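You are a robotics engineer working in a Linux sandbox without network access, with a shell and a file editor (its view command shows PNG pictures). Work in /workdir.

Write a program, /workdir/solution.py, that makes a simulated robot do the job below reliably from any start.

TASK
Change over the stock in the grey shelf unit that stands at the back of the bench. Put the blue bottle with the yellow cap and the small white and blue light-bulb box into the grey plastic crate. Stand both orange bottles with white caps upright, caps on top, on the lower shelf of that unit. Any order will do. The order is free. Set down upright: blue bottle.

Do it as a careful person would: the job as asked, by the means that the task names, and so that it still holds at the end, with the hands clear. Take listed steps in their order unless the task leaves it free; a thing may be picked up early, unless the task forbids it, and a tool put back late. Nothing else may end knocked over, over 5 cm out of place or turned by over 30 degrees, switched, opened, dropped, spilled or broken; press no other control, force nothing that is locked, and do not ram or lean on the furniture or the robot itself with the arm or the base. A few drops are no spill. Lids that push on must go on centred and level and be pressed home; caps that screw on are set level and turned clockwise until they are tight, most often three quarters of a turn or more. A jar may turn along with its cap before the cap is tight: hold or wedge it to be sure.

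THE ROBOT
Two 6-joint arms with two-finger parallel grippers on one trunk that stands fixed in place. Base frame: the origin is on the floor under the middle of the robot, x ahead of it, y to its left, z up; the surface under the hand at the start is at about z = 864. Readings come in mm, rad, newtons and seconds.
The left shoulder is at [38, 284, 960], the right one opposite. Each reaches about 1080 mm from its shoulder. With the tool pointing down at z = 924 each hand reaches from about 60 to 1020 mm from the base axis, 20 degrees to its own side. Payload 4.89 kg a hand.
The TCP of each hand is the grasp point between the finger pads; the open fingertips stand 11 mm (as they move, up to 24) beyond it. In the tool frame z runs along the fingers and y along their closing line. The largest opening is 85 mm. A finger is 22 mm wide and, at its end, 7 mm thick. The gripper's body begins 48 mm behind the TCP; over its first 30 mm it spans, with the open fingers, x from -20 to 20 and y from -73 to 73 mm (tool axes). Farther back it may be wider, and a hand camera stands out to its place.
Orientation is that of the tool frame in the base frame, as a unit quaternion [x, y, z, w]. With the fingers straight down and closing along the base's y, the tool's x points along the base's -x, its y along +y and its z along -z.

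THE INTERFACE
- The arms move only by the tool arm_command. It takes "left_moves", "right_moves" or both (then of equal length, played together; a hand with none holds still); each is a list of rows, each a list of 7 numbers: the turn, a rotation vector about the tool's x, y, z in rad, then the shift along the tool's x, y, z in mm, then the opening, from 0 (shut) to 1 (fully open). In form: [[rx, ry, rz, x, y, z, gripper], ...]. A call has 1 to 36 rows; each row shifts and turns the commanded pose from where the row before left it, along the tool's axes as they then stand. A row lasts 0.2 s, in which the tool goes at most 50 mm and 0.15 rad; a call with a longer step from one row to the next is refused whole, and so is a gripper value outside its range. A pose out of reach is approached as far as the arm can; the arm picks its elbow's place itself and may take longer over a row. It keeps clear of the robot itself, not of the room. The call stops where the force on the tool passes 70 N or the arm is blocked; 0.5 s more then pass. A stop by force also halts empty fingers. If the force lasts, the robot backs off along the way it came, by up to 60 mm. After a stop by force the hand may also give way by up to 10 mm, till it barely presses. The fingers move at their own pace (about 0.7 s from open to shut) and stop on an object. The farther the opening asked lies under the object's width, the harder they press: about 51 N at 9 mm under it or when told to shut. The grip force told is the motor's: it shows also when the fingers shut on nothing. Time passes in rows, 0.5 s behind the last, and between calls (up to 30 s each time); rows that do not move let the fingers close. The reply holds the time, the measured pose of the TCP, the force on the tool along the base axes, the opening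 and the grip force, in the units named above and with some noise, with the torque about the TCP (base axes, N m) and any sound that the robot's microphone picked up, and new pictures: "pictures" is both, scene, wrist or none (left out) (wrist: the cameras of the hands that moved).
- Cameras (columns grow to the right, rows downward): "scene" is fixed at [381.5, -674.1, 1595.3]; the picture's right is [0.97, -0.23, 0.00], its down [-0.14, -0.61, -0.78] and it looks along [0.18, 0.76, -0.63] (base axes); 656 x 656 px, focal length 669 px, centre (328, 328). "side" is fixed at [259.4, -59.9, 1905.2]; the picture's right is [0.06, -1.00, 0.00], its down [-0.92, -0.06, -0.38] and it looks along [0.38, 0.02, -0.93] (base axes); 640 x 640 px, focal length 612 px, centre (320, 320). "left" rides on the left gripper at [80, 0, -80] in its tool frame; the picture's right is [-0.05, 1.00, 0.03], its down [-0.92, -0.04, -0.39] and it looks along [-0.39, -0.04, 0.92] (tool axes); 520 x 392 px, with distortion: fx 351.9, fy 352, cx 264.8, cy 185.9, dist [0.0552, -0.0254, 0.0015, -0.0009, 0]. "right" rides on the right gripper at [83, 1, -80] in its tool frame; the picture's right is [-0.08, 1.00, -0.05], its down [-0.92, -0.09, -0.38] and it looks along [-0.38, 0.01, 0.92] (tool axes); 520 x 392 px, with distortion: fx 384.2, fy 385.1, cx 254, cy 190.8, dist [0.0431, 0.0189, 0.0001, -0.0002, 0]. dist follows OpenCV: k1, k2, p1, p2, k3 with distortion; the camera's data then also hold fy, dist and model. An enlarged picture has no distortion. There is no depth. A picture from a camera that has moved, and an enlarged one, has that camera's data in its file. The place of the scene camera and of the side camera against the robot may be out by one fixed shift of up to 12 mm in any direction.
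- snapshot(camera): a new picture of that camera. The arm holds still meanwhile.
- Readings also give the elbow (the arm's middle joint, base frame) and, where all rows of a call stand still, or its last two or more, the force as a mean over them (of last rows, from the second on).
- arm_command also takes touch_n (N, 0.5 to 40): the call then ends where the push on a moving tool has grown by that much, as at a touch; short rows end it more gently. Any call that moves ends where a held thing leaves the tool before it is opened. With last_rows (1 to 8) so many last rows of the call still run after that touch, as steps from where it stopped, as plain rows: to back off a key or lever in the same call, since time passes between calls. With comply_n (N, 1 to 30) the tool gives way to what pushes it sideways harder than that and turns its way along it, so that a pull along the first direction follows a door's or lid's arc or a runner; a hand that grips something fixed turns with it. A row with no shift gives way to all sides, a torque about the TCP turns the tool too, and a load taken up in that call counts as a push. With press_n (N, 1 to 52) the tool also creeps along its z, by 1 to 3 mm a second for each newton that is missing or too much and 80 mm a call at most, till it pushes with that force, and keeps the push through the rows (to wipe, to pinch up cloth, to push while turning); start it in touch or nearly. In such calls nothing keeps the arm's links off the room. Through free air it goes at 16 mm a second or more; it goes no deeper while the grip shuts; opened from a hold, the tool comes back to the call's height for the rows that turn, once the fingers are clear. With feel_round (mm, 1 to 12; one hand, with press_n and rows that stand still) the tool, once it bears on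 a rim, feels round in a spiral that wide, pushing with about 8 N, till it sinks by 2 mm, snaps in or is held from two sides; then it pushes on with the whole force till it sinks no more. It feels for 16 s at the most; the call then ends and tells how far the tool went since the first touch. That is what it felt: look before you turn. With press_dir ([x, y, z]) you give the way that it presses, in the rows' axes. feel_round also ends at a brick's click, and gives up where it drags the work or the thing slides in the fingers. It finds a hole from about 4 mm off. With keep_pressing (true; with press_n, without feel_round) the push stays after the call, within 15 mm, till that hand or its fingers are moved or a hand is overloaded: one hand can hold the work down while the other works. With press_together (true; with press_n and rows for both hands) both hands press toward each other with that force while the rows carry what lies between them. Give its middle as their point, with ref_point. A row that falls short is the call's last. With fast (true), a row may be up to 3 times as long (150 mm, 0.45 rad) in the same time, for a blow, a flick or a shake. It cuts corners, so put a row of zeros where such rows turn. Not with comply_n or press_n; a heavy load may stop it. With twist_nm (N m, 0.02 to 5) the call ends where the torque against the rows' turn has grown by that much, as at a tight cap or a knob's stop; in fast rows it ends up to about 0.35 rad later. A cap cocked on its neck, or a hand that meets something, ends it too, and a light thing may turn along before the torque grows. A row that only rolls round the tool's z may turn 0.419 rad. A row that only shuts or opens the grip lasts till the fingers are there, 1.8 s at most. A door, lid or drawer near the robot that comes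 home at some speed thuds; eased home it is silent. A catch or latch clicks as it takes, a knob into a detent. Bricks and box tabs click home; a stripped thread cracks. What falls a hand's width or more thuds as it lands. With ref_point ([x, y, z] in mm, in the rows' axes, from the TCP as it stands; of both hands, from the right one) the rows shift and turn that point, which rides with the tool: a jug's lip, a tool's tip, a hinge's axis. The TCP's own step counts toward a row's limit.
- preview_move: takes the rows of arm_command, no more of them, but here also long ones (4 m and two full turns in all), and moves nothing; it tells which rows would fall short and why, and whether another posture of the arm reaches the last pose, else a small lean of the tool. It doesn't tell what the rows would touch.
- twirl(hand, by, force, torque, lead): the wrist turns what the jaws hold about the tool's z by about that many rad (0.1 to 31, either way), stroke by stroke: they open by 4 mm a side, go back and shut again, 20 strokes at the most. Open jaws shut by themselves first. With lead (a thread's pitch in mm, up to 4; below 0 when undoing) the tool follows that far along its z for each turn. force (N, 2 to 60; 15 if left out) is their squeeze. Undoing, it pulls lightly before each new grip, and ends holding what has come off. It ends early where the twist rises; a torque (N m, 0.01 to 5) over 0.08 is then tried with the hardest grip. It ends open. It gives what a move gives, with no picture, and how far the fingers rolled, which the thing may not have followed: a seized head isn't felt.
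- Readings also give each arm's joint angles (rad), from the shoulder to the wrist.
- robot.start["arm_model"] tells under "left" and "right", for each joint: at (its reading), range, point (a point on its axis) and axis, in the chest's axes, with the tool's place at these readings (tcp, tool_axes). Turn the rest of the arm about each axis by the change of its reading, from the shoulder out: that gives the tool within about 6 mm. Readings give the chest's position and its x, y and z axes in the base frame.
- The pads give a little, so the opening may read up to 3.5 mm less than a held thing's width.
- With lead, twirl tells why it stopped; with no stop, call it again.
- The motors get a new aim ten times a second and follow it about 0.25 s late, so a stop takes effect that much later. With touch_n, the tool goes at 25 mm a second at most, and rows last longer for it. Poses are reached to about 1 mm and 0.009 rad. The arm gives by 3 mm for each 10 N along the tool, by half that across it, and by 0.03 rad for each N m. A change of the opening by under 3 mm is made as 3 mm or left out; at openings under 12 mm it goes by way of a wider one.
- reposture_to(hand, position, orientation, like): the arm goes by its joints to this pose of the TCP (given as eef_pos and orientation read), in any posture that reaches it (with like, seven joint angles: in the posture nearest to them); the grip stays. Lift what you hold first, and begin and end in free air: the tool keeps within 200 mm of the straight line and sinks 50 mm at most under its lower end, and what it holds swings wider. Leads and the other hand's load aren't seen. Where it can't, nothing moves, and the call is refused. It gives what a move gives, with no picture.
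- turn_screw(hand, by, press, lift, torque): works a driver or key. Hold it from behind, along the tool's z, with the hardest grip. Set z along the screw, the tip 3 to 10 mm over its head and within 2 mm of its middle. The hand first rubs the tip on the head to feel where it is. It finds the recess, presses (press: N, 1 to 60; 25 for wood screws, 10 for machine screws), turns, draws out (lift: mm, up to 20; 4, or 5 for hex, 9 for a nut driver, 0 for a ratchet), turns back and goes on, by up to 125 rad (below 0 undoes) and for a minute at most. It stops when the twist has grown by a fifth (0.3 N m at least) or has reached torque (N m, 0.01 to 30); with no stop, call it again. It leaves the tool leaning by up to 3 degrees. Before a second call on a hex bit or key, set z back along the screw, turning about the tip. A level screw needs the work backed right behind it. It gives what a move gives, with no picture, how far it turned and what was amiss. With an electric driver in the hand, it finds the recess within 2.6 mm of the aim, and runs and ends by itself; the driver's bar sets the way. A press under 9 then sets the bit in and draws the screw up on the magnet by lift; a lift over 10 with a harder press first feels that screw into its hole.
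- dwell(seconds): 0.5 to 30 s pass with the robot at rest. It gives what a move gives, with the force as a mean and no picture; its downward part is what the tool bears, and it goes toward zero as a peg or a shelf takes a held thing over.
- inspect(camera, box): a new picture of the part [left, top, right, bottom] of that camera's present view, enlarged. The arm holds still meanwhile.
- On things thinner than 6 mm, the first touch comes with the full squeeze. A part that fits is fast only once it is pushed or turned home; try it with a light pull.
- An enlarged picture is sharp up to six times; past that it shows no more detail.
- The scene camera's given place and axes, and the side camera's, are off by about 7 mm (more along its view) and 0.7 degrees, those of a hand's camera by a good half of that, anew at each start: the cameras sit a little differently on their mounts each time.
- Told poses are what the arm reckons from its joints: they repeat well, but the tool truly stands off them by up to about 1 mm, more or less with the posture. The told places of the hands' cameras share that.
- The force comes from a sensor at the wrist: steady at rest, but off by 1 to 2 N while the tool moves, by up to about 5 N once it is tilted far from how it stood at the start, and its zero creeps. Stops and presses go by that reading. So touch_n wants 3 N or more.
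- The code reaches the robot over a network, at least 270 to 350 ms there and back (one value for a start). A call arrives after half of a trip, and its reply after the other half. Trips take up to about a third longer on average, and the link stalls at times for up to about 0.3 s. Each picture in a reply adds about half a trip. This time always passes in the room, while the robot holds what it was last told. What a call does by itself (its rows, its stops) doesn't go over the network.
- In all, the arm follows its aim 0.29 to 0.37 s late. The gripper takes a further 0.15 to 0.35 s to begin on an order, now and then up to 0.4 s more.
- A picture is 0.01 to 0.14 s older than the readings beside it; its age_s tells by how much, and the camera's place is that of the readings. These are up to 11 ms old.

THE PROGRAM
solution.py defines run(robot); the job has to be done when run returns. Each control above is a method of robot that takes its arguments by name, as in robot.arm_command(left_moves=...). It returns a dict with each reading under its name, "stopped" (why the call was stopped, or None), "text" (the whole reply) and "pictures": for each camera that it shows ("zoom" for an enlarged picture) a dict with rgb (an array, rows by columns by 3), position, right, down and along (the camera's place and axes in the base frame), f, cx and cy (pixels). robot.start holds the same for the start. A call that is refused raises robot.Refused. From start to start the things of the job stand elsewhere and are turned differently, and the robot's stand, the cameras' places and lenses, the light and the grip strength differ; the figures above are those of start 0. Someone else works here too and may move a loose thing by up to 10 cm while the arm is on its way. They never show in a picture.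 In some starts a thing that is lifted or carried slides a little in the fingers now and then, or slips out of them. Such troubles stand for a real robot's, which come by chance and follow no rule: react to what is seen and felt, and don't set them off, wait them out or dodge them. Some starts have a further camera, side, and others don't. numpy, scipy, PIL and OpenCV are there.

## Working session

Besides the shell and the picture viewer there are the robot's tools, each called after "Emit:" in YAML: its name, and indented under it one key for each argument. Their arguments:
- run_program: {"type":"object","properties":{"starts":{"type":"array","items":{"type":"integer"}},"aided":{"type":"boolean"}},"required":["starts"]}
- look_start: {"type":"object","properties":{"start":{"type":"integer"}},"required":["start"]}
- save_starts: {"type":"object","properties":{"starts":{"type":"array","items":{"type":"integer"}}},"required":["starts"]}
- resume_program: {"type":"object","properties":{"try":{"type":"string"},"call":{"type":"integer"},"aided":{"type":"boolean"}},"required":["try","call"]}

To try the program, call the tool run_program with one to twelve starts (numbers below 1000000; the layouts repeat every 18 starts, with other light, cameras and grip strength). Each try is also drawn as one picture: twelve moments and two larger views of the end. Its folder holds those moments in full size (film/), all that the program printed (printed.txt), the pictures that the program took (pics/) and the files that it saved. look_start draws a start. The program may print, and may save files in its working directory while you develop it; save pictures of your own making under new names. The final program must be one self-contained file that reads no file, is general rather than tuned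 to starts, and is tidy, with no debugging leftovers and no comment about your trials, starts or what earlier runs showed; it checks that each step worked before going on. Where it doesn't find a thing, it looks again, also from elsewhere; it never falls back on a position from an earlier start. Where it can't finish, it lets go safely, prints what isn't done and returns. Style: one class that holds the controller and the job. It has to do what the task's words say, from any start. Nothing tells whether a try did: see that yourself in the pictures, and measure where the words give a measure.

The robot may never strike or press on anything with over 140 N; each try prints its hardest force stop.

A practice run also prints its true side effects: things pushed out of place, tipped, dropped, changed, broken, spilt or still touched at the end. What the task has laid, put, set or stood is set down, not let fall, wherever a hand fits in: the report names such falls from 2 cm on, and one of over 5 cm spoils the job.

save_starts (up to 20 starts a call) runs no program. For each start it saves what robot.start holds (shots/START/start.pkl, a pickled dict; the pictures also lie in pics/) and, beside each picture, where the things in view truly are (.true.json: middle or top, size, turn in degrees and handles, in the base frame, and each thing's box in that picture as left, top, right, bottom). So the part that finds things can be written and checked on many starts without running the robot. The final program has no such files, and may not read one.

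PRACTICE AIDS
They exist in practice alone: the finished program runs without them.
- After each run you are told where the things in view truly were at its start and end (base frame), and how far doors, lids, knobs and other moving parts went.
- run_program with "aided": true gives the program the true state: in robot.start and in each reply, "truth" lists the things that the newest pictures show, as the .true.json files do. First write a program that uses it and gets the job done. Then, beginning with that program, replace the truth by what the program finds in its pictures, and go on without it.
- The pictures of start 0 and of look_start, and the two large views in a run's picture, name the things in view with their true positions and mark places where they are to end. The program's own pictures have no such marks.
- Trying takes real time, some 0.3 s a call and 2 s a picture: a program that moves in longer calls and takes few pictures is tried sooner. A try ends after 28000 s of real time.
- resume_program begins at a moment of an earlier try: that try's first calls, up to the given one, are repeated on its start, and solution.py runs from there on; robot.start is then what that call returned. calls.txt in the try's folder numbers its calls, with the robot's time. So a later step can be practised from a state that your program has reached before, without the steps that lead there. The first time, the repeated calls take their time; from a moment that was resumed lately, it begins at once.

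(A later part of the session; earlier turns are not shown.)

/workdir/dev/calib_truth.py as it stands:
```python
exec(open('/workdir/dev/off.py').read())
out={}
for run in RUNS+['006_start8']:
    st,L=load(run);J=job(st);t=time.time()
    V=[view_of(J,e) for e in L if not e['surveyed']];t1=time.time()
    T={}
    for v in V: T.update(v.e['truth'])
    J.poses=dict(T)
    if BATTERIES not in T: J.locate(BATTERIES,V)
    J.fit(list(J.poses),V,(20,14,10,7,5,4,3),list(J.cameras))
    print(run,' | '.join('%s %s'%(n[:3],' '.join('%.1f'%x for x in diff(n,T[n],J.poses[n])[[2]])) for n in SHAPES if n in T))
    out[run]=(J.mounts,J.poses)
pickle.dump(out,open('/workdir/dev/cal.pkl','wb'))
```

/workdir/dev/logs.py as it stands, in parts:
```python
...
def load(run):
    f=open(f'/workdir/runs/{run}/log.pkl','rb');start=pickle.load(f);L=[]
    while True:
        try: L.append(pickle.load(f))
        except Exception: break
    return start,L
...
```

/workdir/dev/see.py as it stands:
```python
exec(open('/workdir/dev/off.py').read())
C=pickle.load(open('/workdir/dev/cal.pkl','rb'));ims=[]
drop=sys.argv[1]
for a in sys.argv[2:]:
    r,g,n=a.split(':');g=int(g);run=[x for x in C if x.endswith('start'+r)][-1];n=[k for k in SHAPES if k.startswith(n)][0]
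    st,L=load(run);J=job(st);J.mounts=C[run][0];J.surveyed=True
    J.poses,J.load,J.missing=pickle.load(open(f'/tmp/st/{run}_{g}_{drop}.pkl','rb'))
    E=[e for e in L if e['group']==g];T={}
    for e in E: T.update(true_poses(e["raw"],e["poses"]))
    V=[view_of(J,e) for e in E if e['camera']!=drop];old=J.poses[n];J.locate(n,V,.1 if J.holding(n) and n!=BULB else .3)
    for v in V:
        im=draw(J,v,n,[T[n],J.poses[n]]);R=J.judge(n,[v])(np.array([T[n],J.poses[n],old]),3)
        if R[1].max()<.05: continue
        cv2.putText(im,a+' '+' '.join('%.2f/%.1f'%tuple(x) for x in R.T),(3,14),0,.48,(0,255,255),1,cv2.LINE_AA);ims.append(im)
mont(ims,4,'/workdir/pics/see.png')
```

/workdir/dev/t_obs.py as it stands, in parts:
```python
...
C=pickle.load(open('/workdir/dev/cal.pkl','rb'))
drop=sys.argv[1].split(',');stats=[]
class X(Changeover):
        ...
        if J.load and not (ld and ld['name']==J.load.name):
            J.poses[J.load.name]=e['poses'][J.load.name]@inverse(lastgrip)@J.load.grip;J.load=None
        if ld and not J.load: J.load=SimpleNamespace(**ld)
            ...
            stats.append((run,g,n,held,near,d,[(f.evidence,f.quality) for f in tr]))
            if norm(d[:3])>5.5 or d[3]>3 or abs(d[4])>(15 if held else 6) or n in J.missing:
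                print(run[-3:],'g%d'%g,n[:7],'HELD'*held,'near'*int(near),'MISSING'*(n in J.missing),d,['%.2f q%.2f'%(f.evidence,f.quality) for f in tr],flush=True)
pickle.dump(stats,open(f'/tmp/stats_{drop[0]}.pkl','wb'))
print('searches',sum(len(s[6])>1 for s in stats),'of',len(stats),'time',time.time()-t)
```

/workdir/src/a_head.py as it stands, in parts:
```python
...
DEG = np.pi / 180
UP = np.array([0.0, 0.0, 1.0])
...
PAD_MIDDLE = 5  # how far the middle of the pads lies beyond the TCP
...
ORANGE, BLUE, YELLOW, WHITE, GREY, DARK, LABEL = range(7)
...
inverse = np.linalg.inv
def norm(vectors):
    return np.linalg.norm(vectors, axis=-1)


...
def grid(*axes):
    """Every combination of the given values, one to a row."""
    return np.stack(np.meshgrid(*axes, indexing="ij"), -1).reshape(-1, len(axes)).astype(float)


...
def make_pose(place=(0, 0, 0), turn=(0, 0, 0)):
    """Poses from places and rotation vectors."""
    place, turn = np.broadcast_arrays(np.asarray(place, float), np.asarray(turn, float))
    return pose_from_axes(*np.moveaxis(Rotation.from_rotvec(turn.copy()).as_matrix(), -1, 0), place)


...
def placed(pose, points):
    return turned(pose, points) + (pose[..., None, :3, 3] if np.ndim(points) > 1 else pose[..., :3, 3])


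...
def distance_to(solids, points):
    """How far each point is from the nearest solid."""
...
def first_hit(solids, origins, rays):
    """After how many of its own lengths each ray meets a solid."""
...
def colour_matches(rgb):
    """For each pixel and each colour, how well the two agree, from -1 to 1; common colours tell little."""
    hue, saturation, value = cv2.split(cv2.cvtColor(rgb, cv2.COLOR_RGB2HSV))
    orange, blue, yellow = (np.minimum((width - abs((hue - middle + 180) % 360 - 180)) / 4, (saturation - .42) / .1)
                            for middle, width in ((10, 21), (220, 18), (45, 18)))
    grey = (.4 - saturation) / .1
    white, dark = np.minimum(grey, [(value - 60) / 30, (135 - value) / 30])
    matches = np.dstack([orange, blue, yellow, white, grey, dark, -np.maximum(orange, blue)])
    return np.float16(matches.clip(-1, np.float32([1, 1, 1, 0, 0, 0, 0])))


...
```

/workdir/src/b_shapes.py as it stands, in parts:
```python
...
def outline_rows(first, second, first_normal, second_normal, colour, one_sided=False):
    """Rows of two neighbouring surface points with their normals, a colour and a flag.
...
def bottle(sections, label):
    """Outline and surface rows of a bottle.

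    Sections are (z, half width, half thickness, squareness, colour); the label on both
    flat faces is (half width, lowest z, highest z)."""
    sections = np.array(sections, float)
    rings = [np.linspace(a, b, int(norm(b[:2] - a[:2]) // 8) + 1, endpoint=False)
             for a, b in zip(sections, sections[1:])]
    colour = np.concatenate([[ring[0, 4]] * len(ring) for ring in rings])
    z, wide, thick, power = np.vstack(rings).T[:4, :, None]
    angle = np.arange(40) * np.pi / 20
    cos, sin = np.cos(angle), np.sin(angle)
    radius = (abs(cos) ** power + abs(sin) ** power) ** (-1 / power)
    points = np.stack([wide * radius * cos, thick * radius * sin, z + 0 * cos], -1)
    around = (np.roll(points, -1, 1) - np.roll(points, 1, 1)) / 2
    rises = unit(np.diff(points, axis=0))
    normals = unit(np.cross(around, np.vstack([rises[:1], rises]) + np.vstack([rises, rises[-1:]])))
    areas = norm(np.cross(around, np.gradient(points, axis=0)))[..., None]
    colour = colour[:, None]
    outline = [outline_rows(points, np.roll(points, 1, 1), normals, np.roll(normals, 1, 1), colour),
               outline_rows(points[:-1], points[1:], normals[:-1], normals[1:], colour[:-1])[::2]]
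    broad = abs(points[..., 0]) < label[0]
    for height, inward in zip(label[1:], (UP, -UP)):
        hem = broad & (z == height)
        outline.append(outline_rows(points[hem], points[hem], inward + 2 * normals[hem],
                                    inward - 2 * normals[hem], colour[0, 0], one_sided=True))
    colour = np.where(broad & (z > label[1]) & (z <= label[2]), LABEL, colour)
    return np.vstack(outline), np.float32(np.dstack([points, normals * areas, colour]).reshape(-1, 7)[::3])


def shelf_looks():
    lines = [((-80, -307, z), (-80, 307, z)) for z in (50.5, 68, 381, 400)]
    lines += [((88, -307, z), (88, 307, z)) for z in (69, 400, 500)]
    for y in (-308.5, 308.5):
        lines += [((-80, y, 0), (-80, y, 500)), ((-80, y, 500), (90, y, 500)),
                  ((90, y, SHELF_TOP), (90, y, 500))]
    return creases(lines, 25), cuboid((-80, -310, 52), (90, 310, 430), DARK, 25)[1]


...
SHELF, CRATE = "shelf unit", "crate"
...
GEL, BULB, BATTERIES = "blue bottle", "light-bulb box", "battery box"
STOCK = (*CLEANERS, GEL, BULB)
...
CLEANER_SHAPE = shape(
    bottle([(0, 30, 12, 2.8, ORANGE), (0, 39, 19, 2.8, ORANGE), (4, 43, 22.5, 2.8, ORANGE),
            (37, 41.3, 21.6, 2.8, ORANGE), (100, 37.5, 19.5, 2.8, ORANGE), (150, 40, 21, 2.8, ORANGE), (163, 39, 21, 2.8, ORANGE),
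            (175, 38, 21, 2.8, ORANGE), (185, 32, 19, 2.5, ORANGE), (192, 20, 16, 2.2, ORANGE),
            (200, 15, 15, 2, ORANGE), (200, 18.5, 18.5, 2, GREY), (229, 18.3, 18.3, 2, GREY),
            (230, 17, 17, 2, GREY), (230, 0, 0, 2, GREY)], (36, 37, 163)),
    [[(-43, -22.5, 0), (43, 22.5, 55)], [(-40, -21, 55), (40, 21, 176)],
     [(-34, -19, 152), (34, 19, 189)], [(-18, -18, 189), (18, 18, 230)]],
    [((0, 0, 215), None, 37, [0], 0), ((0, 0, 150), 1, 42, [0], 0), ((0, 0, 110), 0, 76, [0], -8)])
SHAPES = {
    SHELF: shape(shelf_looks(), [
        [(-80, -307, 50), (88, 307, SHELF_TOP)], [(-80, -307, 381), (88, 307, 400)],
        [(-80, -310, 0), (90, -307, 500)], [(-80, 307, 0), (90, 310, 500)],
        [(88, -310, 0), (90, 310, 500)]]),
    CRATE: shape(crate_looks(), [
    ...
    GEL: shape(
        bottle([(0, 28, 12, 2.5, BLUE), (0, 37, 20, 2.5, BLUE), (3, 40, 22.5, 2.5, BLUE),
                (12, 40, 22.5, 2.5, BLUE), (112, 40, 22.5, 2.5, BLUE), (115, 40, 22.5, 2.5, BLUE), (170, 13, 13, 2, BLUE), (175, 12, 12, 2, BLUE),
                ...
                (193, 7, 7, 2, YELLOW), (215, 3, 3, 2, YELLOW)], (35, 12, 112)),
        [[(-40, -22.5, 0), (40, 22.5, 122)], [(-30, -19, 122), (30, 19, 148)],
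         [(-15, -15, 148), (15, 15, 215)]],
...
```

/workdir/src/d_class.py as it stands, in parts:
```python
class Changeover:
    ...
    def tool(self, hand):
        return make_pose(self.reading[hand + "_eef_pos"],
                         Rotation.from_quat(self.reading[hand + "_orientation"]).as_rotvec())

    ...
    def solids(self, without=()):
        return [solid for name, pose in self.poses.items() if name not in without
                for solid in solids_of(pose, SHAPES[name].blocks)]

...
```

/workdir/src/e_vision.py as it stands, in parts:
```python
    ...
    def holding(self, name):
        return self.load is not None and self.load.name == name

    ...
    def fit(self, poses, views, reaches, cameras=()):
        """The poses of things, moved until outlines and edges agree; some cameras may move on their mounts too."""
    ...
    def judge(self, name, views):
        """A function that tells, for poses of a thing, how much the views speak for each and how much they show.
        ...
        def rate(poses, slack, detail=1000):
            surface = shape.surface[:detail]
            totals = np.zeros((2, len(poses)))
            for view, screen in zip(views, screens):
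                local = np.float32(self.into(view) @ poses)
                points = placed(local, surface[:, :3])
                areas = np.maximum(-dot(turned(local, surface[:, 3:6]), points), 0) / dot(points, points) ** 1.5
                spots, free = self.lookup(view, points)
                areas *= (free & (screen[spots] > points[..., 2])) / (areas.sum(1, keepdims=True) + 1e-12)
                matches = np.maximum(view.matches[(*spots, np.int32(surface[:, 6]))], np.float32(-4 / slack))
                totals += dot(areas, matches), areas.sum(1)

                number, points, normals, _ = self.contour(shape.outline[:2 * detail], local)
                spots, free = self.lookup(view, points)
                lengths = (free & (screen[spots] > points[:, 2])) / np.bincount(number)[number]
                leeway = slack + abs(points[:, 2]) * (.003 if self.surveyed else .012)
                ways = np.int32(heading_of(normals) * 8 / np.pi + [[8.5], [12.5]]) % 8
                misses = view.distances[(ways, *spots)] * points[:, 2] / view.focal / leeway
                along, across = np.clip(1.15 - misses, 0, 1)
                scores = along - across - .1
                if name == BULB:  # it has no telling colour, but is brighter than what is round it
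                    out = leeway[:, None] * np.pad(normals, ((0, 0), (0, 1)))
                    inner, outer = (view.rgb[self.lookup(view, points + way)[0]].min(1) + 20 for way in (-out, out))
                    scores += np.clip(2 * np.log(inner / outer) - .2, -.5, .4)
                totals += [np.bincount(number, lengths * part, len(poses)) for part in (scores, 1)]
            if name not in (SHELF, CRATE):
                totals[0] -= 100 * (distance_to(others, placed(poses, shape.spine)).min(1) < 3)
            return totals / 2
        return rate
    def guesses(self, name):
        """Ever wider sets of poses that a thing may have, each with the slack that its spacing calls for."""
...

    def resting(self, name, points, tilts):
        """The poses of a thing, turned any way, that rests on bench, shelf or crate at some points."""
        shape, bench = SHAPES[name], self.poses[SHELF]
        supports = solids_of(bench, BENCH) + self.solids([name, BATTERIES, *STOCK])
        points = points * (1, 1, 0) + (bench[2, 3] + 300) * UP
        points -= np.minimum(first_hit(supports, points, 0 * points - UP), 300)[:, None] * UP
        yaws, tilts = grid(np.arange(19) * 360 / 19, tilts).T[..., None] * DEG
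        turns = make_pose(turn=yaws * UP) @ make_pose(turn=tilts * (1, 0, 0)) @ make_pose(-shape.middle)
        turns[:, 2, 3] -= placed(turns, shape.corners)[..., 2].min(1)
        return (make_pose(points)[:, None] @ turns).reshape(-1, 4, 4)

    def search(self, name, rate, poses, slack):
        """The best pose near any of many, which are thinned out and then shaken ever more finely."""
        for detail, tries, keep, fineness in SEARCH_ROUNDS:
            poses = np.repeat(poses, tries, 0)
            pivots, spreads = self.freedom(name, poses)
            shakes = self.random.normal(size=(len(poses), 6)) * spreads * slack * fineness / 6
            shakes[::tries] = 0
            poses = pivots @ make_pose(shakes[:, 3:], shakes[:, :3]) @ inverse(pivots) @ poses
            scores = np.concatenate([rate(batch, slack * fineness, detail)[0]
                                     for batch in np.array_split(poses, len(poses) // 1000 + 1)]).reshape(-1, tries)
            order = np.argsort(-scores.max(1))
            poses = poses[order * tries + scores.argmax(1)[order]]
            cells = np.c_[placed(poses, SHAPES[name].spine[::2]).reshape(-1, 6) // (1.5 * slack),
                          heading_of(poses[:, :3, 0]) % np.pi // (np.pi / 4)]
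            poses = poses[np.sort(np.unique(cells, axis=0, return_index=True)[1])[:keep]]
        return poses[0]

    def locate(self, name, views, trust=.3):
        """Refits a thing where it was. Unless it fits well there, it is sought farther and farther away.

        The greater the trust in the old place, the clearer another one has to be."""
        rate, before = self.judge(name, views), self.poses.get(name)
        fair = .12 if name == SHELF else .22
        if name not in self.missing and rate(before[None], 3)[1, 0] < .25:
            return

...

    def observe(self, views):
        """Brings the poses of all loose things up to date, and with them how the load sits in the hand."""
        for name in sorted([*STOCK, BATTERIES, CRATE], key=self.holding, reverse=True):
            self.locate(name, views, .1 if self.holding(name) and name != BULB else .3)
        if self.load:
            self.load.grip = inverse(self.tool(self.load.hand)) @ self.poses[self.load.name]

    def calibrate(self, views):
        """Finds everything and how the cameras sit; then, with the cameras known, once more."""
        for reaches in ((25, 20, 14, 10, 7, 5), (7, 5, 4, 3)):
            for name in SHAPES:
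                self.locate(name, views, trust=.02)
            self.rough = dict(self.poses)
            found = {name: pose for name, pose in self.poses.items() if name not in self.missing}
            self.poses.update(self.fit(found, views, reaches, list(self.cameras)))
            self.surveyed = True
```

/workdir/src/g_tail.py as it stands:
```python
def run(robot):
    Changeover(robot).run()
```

View /workdir/pics/box.png

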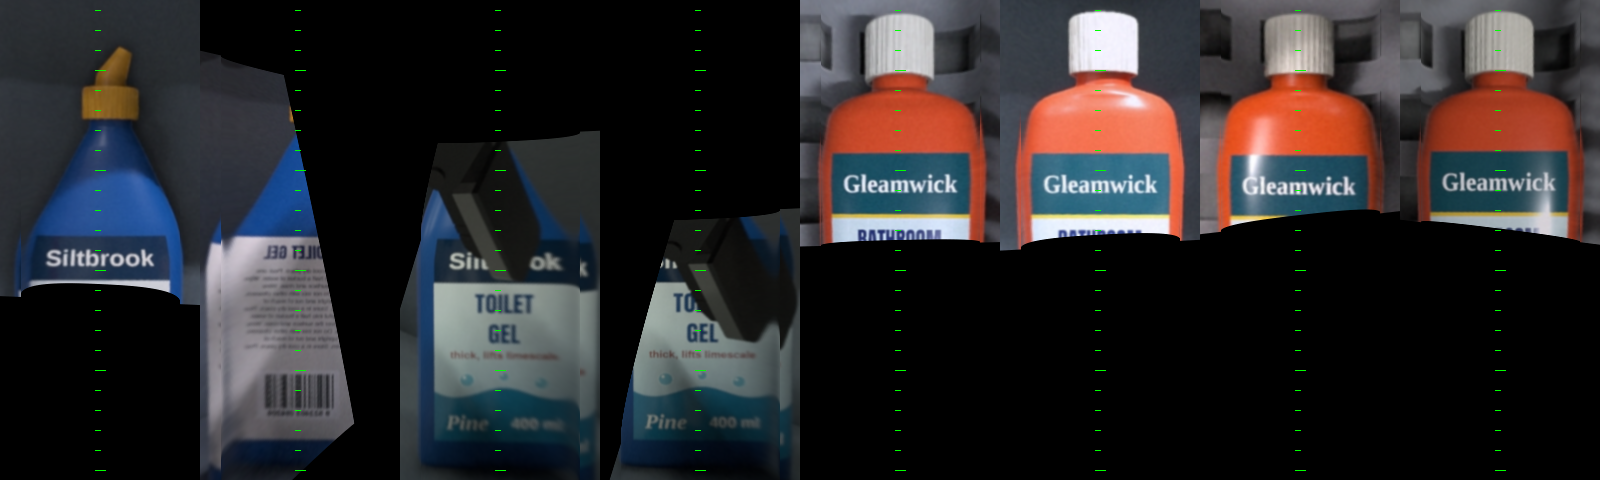

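```bash
cd /workdir && python3 - <<'EOF'
p='/workdir/src/b_shapes.py';s=open(p).read()
a=s.index('    colour = colour[:, None]');b=s.index('def shelf_looks')
s=s[:a]+'''    broad = abs(radius * cos) < .84
    labelled = broad & (z >= label[0]) & (z <= label[1])
    edging = np.where(labelled, GREY, colour[:, None])
    outline = [outline_rows(points, np.roll(points, 1, 1), normals, np.roll(normals, 1, 1), edging),
               outline_rows(points[:-1], points[1:], normals[:-1], normals[1:], edging[:-1])[::2]]
    for height, inward in zip(label, (UP, -UP)):
        hem = broad & (z == height)
        outline.append(outline_rows(points[hem], points[hem], inward + 2 * normals[hem],
                                    inward - 2 * normals[hem], colour[0], one_sided=True))
    surface = np.dstack([points, normals * areas, np.where(labelled, LABEL, colour[:, None])])
    return np.vstack(outline), np.float32(surface.reshape(-1, 7)[::3])


'''+s[b:]
s=s.replace('''the label on both
    flat faces is (half width, lowest z, highest z)''','''the label on both
    flat faces is (lowest z, highest z)''')
a=s.index('    bottle([(0, 30, 12');b=s.index('    [[(-43, -22.5')
s=s[:a]+'''    bottle([(0, 30, 12, 2.8, ORANGE), (0, 39, 19, 2.8, ORANGE), (4, 43, 22.5, 2.8, ORANGE),
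            (35, 43, 22.3, 2.8, ORANGE), (100, 39.3, 20.5, 2.8, ORANGE), (145, 41, 21.8, 2.8, ORANGE),
            (158.5, 40.5, 21.8, 2.8, ORANGE), (177, 38.3, 21.5, 2.8, ORANGE), (185, 34, 20.3, 2.5, ORANGE),
            (192, 22, 17, 2.2, ORANGE), (195, 15, 15, 2, ORANGE), (200, 15, 15, 2, ORANGE),
            (200, 18.7, 18.7, 2, GREY), (229.5, 18.6, 18.6, 2, GREY), (230.5, 17, 17, 2, GREY),
            (230.5, 0, 0, 2, GREY)], (35, 158.5)),
'''+s[b:]
a=s.index('        bottle([(0, 28, 12');b=s.index('        [[(-40, -22.5')
s=s[:a]+'''        bottle([(0, 28, 12, 2.6, BLUE), (0, 36, 19, 2.6, BLUE), (4, 40, 22.7, 2.6, BLUE),
                (16, 40, 22.7, 2.6, BLUE), (116, 39.7, 22.5, 2.6, BLUE), (170, 12, 12, 2, BLUE),
                (175, 11.5, 11.5, 2, BLUE), (175, 15, 15, 2, YELLOW), (192, 15, 15, 2, YELLOW),
                (192.7, 14, 14, 2, YELLOW), (192.7, 0, 0, 2, YELLOW)], (16, 116)),
'''+s[b:]
open(p,'w').write(s)
p='/workdir/src/a_head.py';s=open(p).read()
s=s.replace('-np.maximum(orange, blue)]','-orange]')
open(p,'w').write(s)
EOF
python3 dev/resid.py | tr -s ' ' | sed 's/([0-9]*)//g' | tr '\n' ';'
```

```text
first orange bottle; -20 ; 0 x +0.6 d -0.4 y +0.4 dn +0.1; 20 x -0.0 d -0.6 y +1.1 up +0.7; 40 x +0.2 d -0.5 y +0.2; 60 x -0.4 d -0.0 y +0.2; 80 x +0.5 d +0.1 y +0.5; 96 y +0.4; 100 y +0.7; 104 x +0.3 d +0.3 y +0.6; 112 x +0.0 d +0.7 y +0.6; 120 x -0.0 d +0.4 y +0.4; 128 x -0.0 d +0.3 y +0.4; 136 x -0.1 d +0.4 y +0.2; 144 x -0.0 d +0.4 y +0.3; 152 x -0.2 d +0.2 y +0.4 dn -0.1; 160 x -0.3 d -0.1 y +0.4; 168 x -0.5 d -0.3 y +0.3; 176 x -0.2 d -0.1 y +0.4; 184 x -0.1 d +0.2 y +0.4 up +0.1; 192 x +0.1 d +0.5 y +0.1 up -0.5; 200 x +0.1 d +0.0 y +0.0; 208 x +0.2 d +0.1 y +0.3; 216 x +0.3 d +0.1 y +0.3; 224 x -0.1 d -0.1 y -0.0 up -0.0;blue bottle; -20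 ; 0 x -0.1 d -0.2 y +0.4 up +0.3 dn -1.3; 20 x -0.2 d +0.4 y +0.7; 40 x -0.1 d +0.5 y +0.9; 60 x +0.1 d +0.7 y +0.7; 80 x +1.0 d +0.8 y +0.6; 96 x +1.2 d +1.1 y +0.3; 104 x +0.7 d +0.6 y +0.3; 112 x -0.9 d -0.7 y -0.3 dn -0.8; 120 x -0.1 d +0.2 y +0.6; 128 x +0.1 d +0.3 y +0.7; 136 x +0.3 d +0.5 y +0.7; 144 x +0.4 d +0.6 y +0.7; 152 x +0.5 d +0.5 y +0.8; 160 x +0.4 d +0.4 y +0.4; 168 x -0.3 d -0.6 y -0.3; 176 x +0.2 d +0.1 y +0.3; 184 x +0.2 d -0.0 y +0.1; 192 x -0.3 d -0.4 y -0.9 up -0.3;
```

```bash
cd /workdir && python3 - <<'EOF'
p='/workdir/src/b_shapes.py';s=open(p).read()
a=s.index('        bottle([(0, 28, 12');b=s.index('        [[(-40, -22.5')
s=s[:a]+'''        bottle([(0, 28, 12, 2.6, BLUE), (0, 35, 18, 2.6, BLUE), (5, 40, 23, 2.6, BLUE),
                (16, 40, 23, 2.6, BLUE), (108, 40.5, 23, 2.6, BLUE), (116, 39, 22.4, 2.6, BLUE),
                (150, 23, 16.5, 2.2, BLUE), (170, 12, 12, 2, BLUE), (175, 11.5, 11.5, 2, BLUE),
                (175, 15, 15, 2, YELLOW), (191.5, 15, 15, 2, YELLOW), (192.5, 14, 14, 2, YELLOW),
                (192.5, 0, 0, 2, YELLOW)], (16, 116)),
'''+s[b:]
open(p,'w').write(s)
p='/workdir/src/e_vision.py';s=open(p).read()
s=s.replace('''            if name not in (SHELF, CRATE):
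                totals[0] -= 100 * (distance_to(others, placed(poses, shape.spine)).min(1) < 3)
''','''            if self.holding(name):  # it may turn between the pads, but seldom slides
                pads = placed(inverse(self.poses[name]) @ self.tool(self.load.hand), PAD_MIDDLE * UP)
                totals[0] -= norm(placed(poses - self.poses[name], pads)) / 70
            elif name not in (SHELF, CRATE):
                totals[0] -= 2 * totals[1] * (distance_to(others, placed(poses, shape.spine)).min(1) < 3)
''')
a=s.index('    def resting(');b=s.index('    def search(')
s=s[:a]+'''    def settled(self, name, poses):
        """Poses of a thing, each brought to rest on the bench, the lower shelf or the crate."""
        shape, bench = SHAPES[name], self.poses[SHELF]
        starts = placed(poses, shape.middle) * (1, 1, 0) + (bench[2, 3] + 300) * UP
        falls = np.minimum(first_hit(self.solids([name, BATTERIES, *STOCK]), starts, 0 * starts - UP), 300)
        rises = starts[:, 2] - falls - placed(poses, shape.corners)[..., 2].min(1)
        return make_pose(rises[:, None] * UP) @ poses

    def resting(self, name, points, tilts):
        """The poses of a thing that rests at some points, turned any way."""
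        yaws, tilts = grid(np.arange(19) * 360 / 19, tilts).T[..., None] * DEG
        turns = make_pose(turn=yaws * UP) @ make_pose(turn=tilts * (1, 0, 0)) @ make_pose(-SHAPES[name].middle)
        return self.settled(name, (make_pose(points)[:, None] @ turns).reshape(-1, 4, 4))

'''+s[b:]
a=s.index('    def locate(');b=s.index('    def observe(')
s=s[:a]+'''    def locate(self, name, views, trust=1):
        """Refits a thing where it was. Unless it fits well there, it is sought farther and farther away.

        The greater the trust in the old pose, the more clearly another one has to be better."""
        rate = self.judge(name, views)
        fair = .12 if name == SHELF else .24

        def finding(pose, reaches=(12, 8, 5, 3)):
            pose = self.fit({name: pose}, views, reaches if self.surveyed else ())[name]
            evidence, shown = rate(pose[None], 3)[:, 0]
            self.trace.append(SimpleNamespace(pose=pose, evidence=evidence, shown=shown, quality=evidence / (shown + .05)))
            return self.trace[-1]

        self.trace = []
        best = SimpleNamespace(evidence=.2, quality=0)
        if name not in self.missing:
            best = finding(self.poses[name], ())
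            if best.shown < .25:
                return
            refitted = finding(best.pose)
            if refitted.evidence > best.evidence + .04 * trust:
                best = refitted
        if best.quality < fair * (2.5 - 1.2 * trust):
            for poses, slack in self.guesses(name):
                other = finding(self.search(name, rate, poses, slack))
                if (other.quality > max(best.quality + .2 * trust, fair)
                        and other.evidence > max(best.evidence, .2 * trust) + .2 * trust):
                    best = other
                if best.quality > fair / 2:
                    break
        if best.quality > fair / 3:
            self.poses[name] = best.pose
            self.missing.discard(name)
        elif not self.holding(name):
            self.missing.add(name)

'''+s[b:]
s=s.replace('.1 if self.holding(name) and name != BULB else .3)','.1 if self.holding(name) and name != BULB else 1)').replace('trust=.02','trust=0')
open(p,'w').write(s)
p='/workdir/dev/t_obs.py';s=open(p).read()
s=s.replace("J.poses[J.load.name]=e['poses'][J.load.name]@inverse(lastgrip)@J.load.grip;","J.poses[J.load.name]=J.settled(J.load.name,(e['poses'][J.load.name]@inverse(lastgrip)@J.load.grip)[None])[0];")
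s=s.replace("or n in J.missing:\n                print(","or n in J.missing:\n                if norm(d-last.get((run,n),99))>4 or held or near: last[run,n]=d;print(").replace("stats=[]","stats=[];last={}").replace("len(s[6])>1","len(s[6])>2")
open(p,'w').write(s)
p='/workdir/dev/calib_truth.py';s=open(p).read()
s=s.replace("J.fit(list(J.poses),","J.fit(J.poses,")
open(p,'w').write(s)
EOF
sed -i 's/n!=BULB else .3/n!=BULB else 1/' dev/see.py
python3 dev/calib_truth.py | tail -3; python3 dev/t_obs.py none > /tmp/a.txt & python3 dev/t_obs.py side > /tmp/b.txt; wait; wc -l /tmp/a.txt /tmp/b.txt; head -30 /tmp/a.txt; head -40 /tmp/b.txt
```

```text
009_start114 she 0.6 | cra 1.1 | fir 0.3 | sec -1.0 | blu -0.1 | lig -0.4 | bat -1.8
009_start116 she 0.5 | cra 1.0 | fir -0.2 | sec 0.6 | blu 0.7 | lig 0.1 | bat -0.4
006_start8 she -0.1 | cra 0.9 | fir -0.4 | sec 0.5 | blu -0.2 | lig -1.0 | bat -1.7
  1 /tmp/a.txt
  3 /tmp/b.txt
  4 total
searches 157 of 2101 time 17.05355429649353
102 g15 second  HELD near  [ 4.8  1.3 -1.7  3.7  3.1] ['0.07 q0.11', '0.22 q0.36', '0.26 q0.42']
102 g39 battery    [ 5.5 -1.7 -1.   0.  -0.3] ['0.35 q0.71', '0.42 q0.76']
searches 187 of 2101 time 12.762936353683472
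```

```bash
cd /workdir && cat > dev/stats.py <<'EOF'
import pickle,numpy as np
np.set_printoptions(suppress=True,precision=2,linewidth=200)
S=pickle.load(open('/tmp/stats_side.pkl','rb'))
for n in sorted({s[2] for s in S}):
    for tag,f in (('rest',lambda s:not s[3] and not s[4]),('near',lambda s:s[4] and not s[3]),('held',lambda s:s[3])):
        X=[s for s in S if s[2]==n and f(s)]
        if not X: continue
        D=np.array([s[5] for s in X]);q=[max(b for a,b in s[6]) for s in X if len(s[6])>1]
        print(n[:6],tag,len(X),'pos',np.percentile(np.linalg.norm(D[:,:3],axis=1),[50,100]),'tilt',np.percentile(D[:,3],[50,100]),'yaw',np.percentile(abs(D[:,4]),[50,100]),'q',np.percentile(q,[0,5,50]))
for s in S:
    if len(s[6])>2 and not s[3] and s[6][1][1]<.15: print(s[0],s[1],s[2][:5],np.array(s[6]).ravel())
EOF
python3 dev/stats.py; python3 dev/t_obs.py side 006_start8
```

```text
batter rest 176 pos [2.14 5.88] tilt [0.   0.17] yaw [0.45 1.61] q [0.49 0.67 0.8 ]
blue b rest 365 pos [1.31 2.4 ] tilt [0.01 1.11] yaw [0.7  1.51] q [0.35 0.42 0.53]
blue b near 12 pos [1.03 2.4 ] tilt [0.   0.01] yaw [0.63 1.51] q [0.53 0.54 0.58]
blue b held 36 pos [0.98 3.52] tilt [0.46 2.84] yaw [0.56 4.97] q [0.44 0.45 0.54]
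crate rest 273 pos [1.36 2.84] tilt [0.01 0.03] yaw [0.28 0.45] q [0.35 0.46 0.62]
first  rest 360 pos [1.09 2.3 ] tilt [0.01 0.96] yaw [0.8  2.47] q [0.23 0.41 0.49]
first  near 17 pos [0.88 2.3 ] tilt [0.01 0.01] yaw [1.01 2.59] q [0.31 0.38 0.54]
first  held 36 pos [0.9  3.54] tilt [0.35 1.04] yaw [0.48 1.71] q [0.35 0.39 0.52]
light- rest 366 pos [1.13 3.08] tilt [0.05 1.91] yaw [0.41 3.93] q [0.18 0.28 0.41]
light- near 12 pos [1.57 2.66] tilt [0. 0.] yaw [0. 0.] q [0.26 0.3  0.42]
light- held 35 pos [1.36 3.39] tilt [0. 0.] yaw [0. 0.] q [0.05 0.12 0.3 ]
second rest 357 pos [1.37 4.25] tilt [1.32 1.89] yaw [1.08 5.46] q [0.22 0.38 0.49]
second near 14 pos [1.35 2.36] tilt [0.22 1.19] yaw [0.22 1.29] q [0.33 0.35 0.39]
second held 42 pos [1.29 5.23] tilt [0.41 3.71] yaw [1.35 8.27] q [0.3  0.36 0.53]
009_start100 26 light [-0.03 -0.02  0.18  0.12  0.27  0.17  0.11  0.3   0.12  0.11]
009_start100 42 light [0.14 0.19 0.11 0.14 0.19 0.25]
009_start102 21 light [-0.07 -0.07 -0.03 -0.03  0.64  0.56]
009_start103 29 light [-0.17 -0.1  -0.15 -0.08  0.71  0.5 ]
009_start104 21 light [-0.61 -0.44 -0.17 -0.13  0.4   0.32]
009_start104 28 light [0.14 0.11 0.16 0.12 0.22 0.18 0.11 0.11 0.26 0.25]
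009_start111 21 light [-0.4  -0.25 -0.4  -0.25  0.72  0.43]
rt8 g65 light-b   MISSING [418.4 241.3  62.3  13.7  24.6] ['-0.15 q-0.14', '-0.15 q-0.14', '-1.46 q-1.80', '0.13 q0.38', '0.26 q0.25']
rt8 g65 blue bo   MISSING [338.1 187.9  20.5  41.6  76.8] ['-0.34 q-0.32', '-0.34 q-0.32', '0.01 q0.05', '0.06 q0.35', '0.11 q0.19']
rt8 g65 crate   MISSING [335.8 199.9  35.9   0.    0.1] ['-0.04 q-0.08', '-0.05 q-0.09', '0.13 q0.26', '0.16 q0.43']
rt8 g66 light-b   MISSING [472.4 253.3 100.3  13.7  18.3] ['0.05 q0.06', '0.09 q0.47', '0.24 q0.23']
rt8 g66 blue bo   MISSING [339.4 177.4  23.8  37.4 -88.9] ['0.01 q0.05', '0.01 q0.11', '0.12 q0.11']
rt8 g66 crate   MISSING [348.8 189.9  47.9   0.    0.1] ['0.13 q0.24', '0.13 q0.24']
searches 36 of 313 time 49.628461599349976
```

```bash
cd /workdir; ls; ls src dev; wc -l src/*; cat dev/build.sh; cat dev/wrap.py
```

```text
dev
old
pics
runs
shots
solution.py
src
start0
dev:
all.sh
base.py
build.sh
cal.pkl
cal0.py
cal1.py
calib_truth.py
fake.py
grasps.py
ik0.py
logs.py
mont.py
off.py
prev.py
rect.py
resid.py
see.py
show.py
stats.py
t_cal.py
t_obs.py
tr.py
tri.py
v0.py
wrap.py

src:
a_head.py
b_shapes.py
c_robot.py
d_class.py
e_vision.py
f_job.py
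g_tail.py
  160 src/a_head.py
  162 src/b_shapes.py
  106 src/c_robot.py
  242 src/d_class.py
  300 src/e_vision.py
  310 src/f_job.py
    2 src/g_tail.py
 1282 total
#!/bin/bash
# usage: build.sh final|dev|aided
cd /workdir
cat src/[a-f]_*.py > solution.py
case $1 in
 final) cat src/g_tail.py >> solution.py;;
 dev) sed 's/@AIDED@/False/' dev/wrap.py >> solution.py;;
 aided) sed 's/@AIDED@/True/' dev/wrap.py >> solution.py;;
esac
python3 -c "import ast;ast.parse(open('/workdir/solution.py').read())" && wc -l solution.py


# ================= development wrapper =================
import pickle, time
np.set_printoptions(suppress=True, precision=1, linewidth=200)
AIDED_MODE = @AIDED@
sd = lambda s: np.r_[s[:3], s[3:] / DEG].round().astype(int)
lp = lambda *a: level_pose(np.array([*a[:3], a[3] * DEG]))
TNAME = {'bathroom cleaner bottle': 'O', 'battery box': BATTERIES, 'boxed bulb': BULB, 'grey tote': CRATE, 'toilet gel bottle': GEL}
def true_poses(T, old):
    T = T['things'] if isinstance(T, dict) else T
    P = {}
    for t in T:
        if t['name'] == 'lower display shelf': P[SHELF] = lp(*(np.array(t['top']) - 70 * UP), t['yaw'] + 90)
        k = TNAME.get(t['name'])
        if not k: continue
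        c = np.array(t['centre'])
        if k == 'O':
            k = CLEANERS[t['tilt'] > 45]
            if all(n in old for n in CLEANERS): k = min(CLEANERS, key=lambda n: norm(placed(old[n], 113 * UP) - c))
        if 'yaw' not in t:
            if k == BULB and 'corners' in t:
                q = np.array(t['corners']); d = (np.roll(q, 1, 0) - q)[:, :2]
                P[k] = lp(*(c - 57.5 * UP), np.angle((norm(d) * np.exp(4j * heading_of(d))).sum()) / 4 / DEG)
            elif k in old: P[k] = old[k].copy(); P[k][:3, 3] += c - placed(old[k], SHAPES[k].middle)
            continue
        pose = lp(*c, t['yaw']) @ make_pose(turn=(-t['tilt'] * DEG * (t['tilt'] > 60), 0, 0))
        caps = [np.array(u['centre']) - c for u in T if u['name'] == t['name'].replace('bottle', 'cap') and u is not t]
        caps = [d for d in caps if abs(norm(d) - 101.5) < 4]
        if caps and t['tilt'] > 0:
            z = unit(caps[0]); x = level(np.array(t['yaw'] * DEG)); x = unit(x - z * (x @ z)); pose = pose_from_axes(x, np.cross(z, x), z, c)
        elif t['tilt'] > 0 and k in old: pose[:3, :3] = old[k][:3, :3]
        P[k] = pose @ make_pose((0, 0, -t['size'][2] / 2))
    return P
class Tap:
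    def __init__(s, r): s.r = r; s.start = r.start; s.Refused = r.Refused; s.n = 0; s.truth = None
    def __getattr__(s, k):
        def f(**a):
            rep = getattr(s.r, k)(**a); s.n += 1
            if 'truth' in rep and k == 'inspect': s.truth = rep['truth']
            if rep.get('stopped') and not a.get('touch_n', 9) < 5: print(f'   #{s.n} STOP', rep['stopped'][:150])
            for line in rep['text'].split('\n'):
                if 'sound' in line or 'heard' in line or 'thud' in line or 'short by' in line: print(f'   #{s.n}', line[:150])
            return rep
        return f
class Dev(Changeover):
    def make_view(s, camera, picture):
        tp = true_poses(s.robot.truth, s.poses) if s.robot.truth else {}
        pic = dict(picture, rgb=cv2.imencode('.png', picture['rgb'])[1])
        pickle.dump(dict(camera=camera, picture=pic, reading={k: v for k, v in s.reading.items() if k not in ('pictures', 'truth')}, truth=tp, raw=s.robot.truth, poses=dict(s.poses), mounts=dict(s.mounts), missing=set(s.missing),
                         load=s.load and dict(name=s.load.name, hand=s.load.hand, grip=s.load.grip), call=s.robot.n, group=s.group, surveyed=s.surveyed), s.file); s.file.flush()
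        v = SimpleNamespace() if AIDED_MODE else super().make_view(camera, picture)
        v.truth = tp
        return v
    def look(s, cameras):
        s.group += 1
        return super().look(cameras)
    def diff(s, n, a, b):
        pt = s.load.hold.point if s.load and s.load.name == n else SHAPES[n].middle
        dy = (heading_of(b[:3, 0]) - heading_of(a[:3, 0])) / DEG; m = 90 if n == BULB else 180
        return placed(b, pt) - placed(a, pt), np.arccos(np.clip(a[:3, 2] @ b[:3, 2], -1, 1)) / DEG, (dy + m / 2) % m - m / 2
    def observe(s, views):
        old = dict(s.poses); tp = {}; was = set(s.missing)
        for v in views: tp.update(v.truth)
        if AIDED_MODE:
            s.poses.update(tp); s.missing -= set(tp)
            if s.load: s.load.grip = inverse(s.tool(s.load.hand)) @ s.poses[s.load.name]
        else: super().observe(views)
        if was != s.missing: print(f'   g{s.group} missing', s.missing)
        for tag, ref, lim in (('moved', old, 3), ('ERROR', tp, 4)):
            for n in ref:
                if n in s.poses:
                    d, a, y = s.diff(n, ref[n], s.poses[n])
                    if norm(d) > lim or a > lim - 1 or abs(y) > 5: print(f'   g{s.group} #{s.robot.n} {tag} {n[:7]}{"*" if s.load and s.load.name == n else ""} {d} tilt {a:.1f} yaw {y:.0f}')
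    def locate(s, name, views, *a):
        if AIDED_MODE: s.observe(views)
        else: return super().locate(name, views, *a)
    def calibrate(s, views):
        if AIDED_MODE: return s.observe(views)
        super().calibrate(views)
        for n, p in s.poses.items(): print('  ', n, s.middle(n), round(heading_of(p[:3, 0]) / DEG), round(np.arccos(min(1, p[2, 2])) / DEG))
    def transfer(s, g):
        print(f'#{s.robot.n} g{s.group} t{s.reading["t"]:.0f} {g.name[:7]} {g.hand} {g.hold.point} {sd(g.state)} m{g.merit:.0f} skew {sd(g.state - g.square)[:4]}')
        super().transfer(g)
    def pick(s, g):
        super().pick(g); print(f'   lifted #{s.robot.n} w', s.reading[g.hand + '_grip_width'], 'N', s.reading[g.hand + '_grip_force'])
    def set_down(s, *a):
        h = s.load.hand; z = s.state(h)[2]; f = s.reading[h + '_ft_force']; n = s.robot.n
        try: super().set_down(*a)
        finally: print(f'   set down #{s.robot.n} ({s.robot.n - n}) {sd(s.state(h))} dz {s.state(h)[2] - z:.1f} dF {np.subtract(s.reading[h + "_ft_force"], f)} w', s.reading[h + '_grip_width'])
def run(robot):
    j = Dev(Tap(robot)); j.group = 0; j.file = open('log.pkl', 'wb'); t = time.time(); c = time.process_time()
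    pickle.dump(robot.start, j.file)
    try: j.run()
    finally: j.file.close(); print(f'calls {j.robot.n} robot {j.reading["t"]:.0f} real {time.time() - t:.0f} cpu {time.process_time() - c:.0f}')
```

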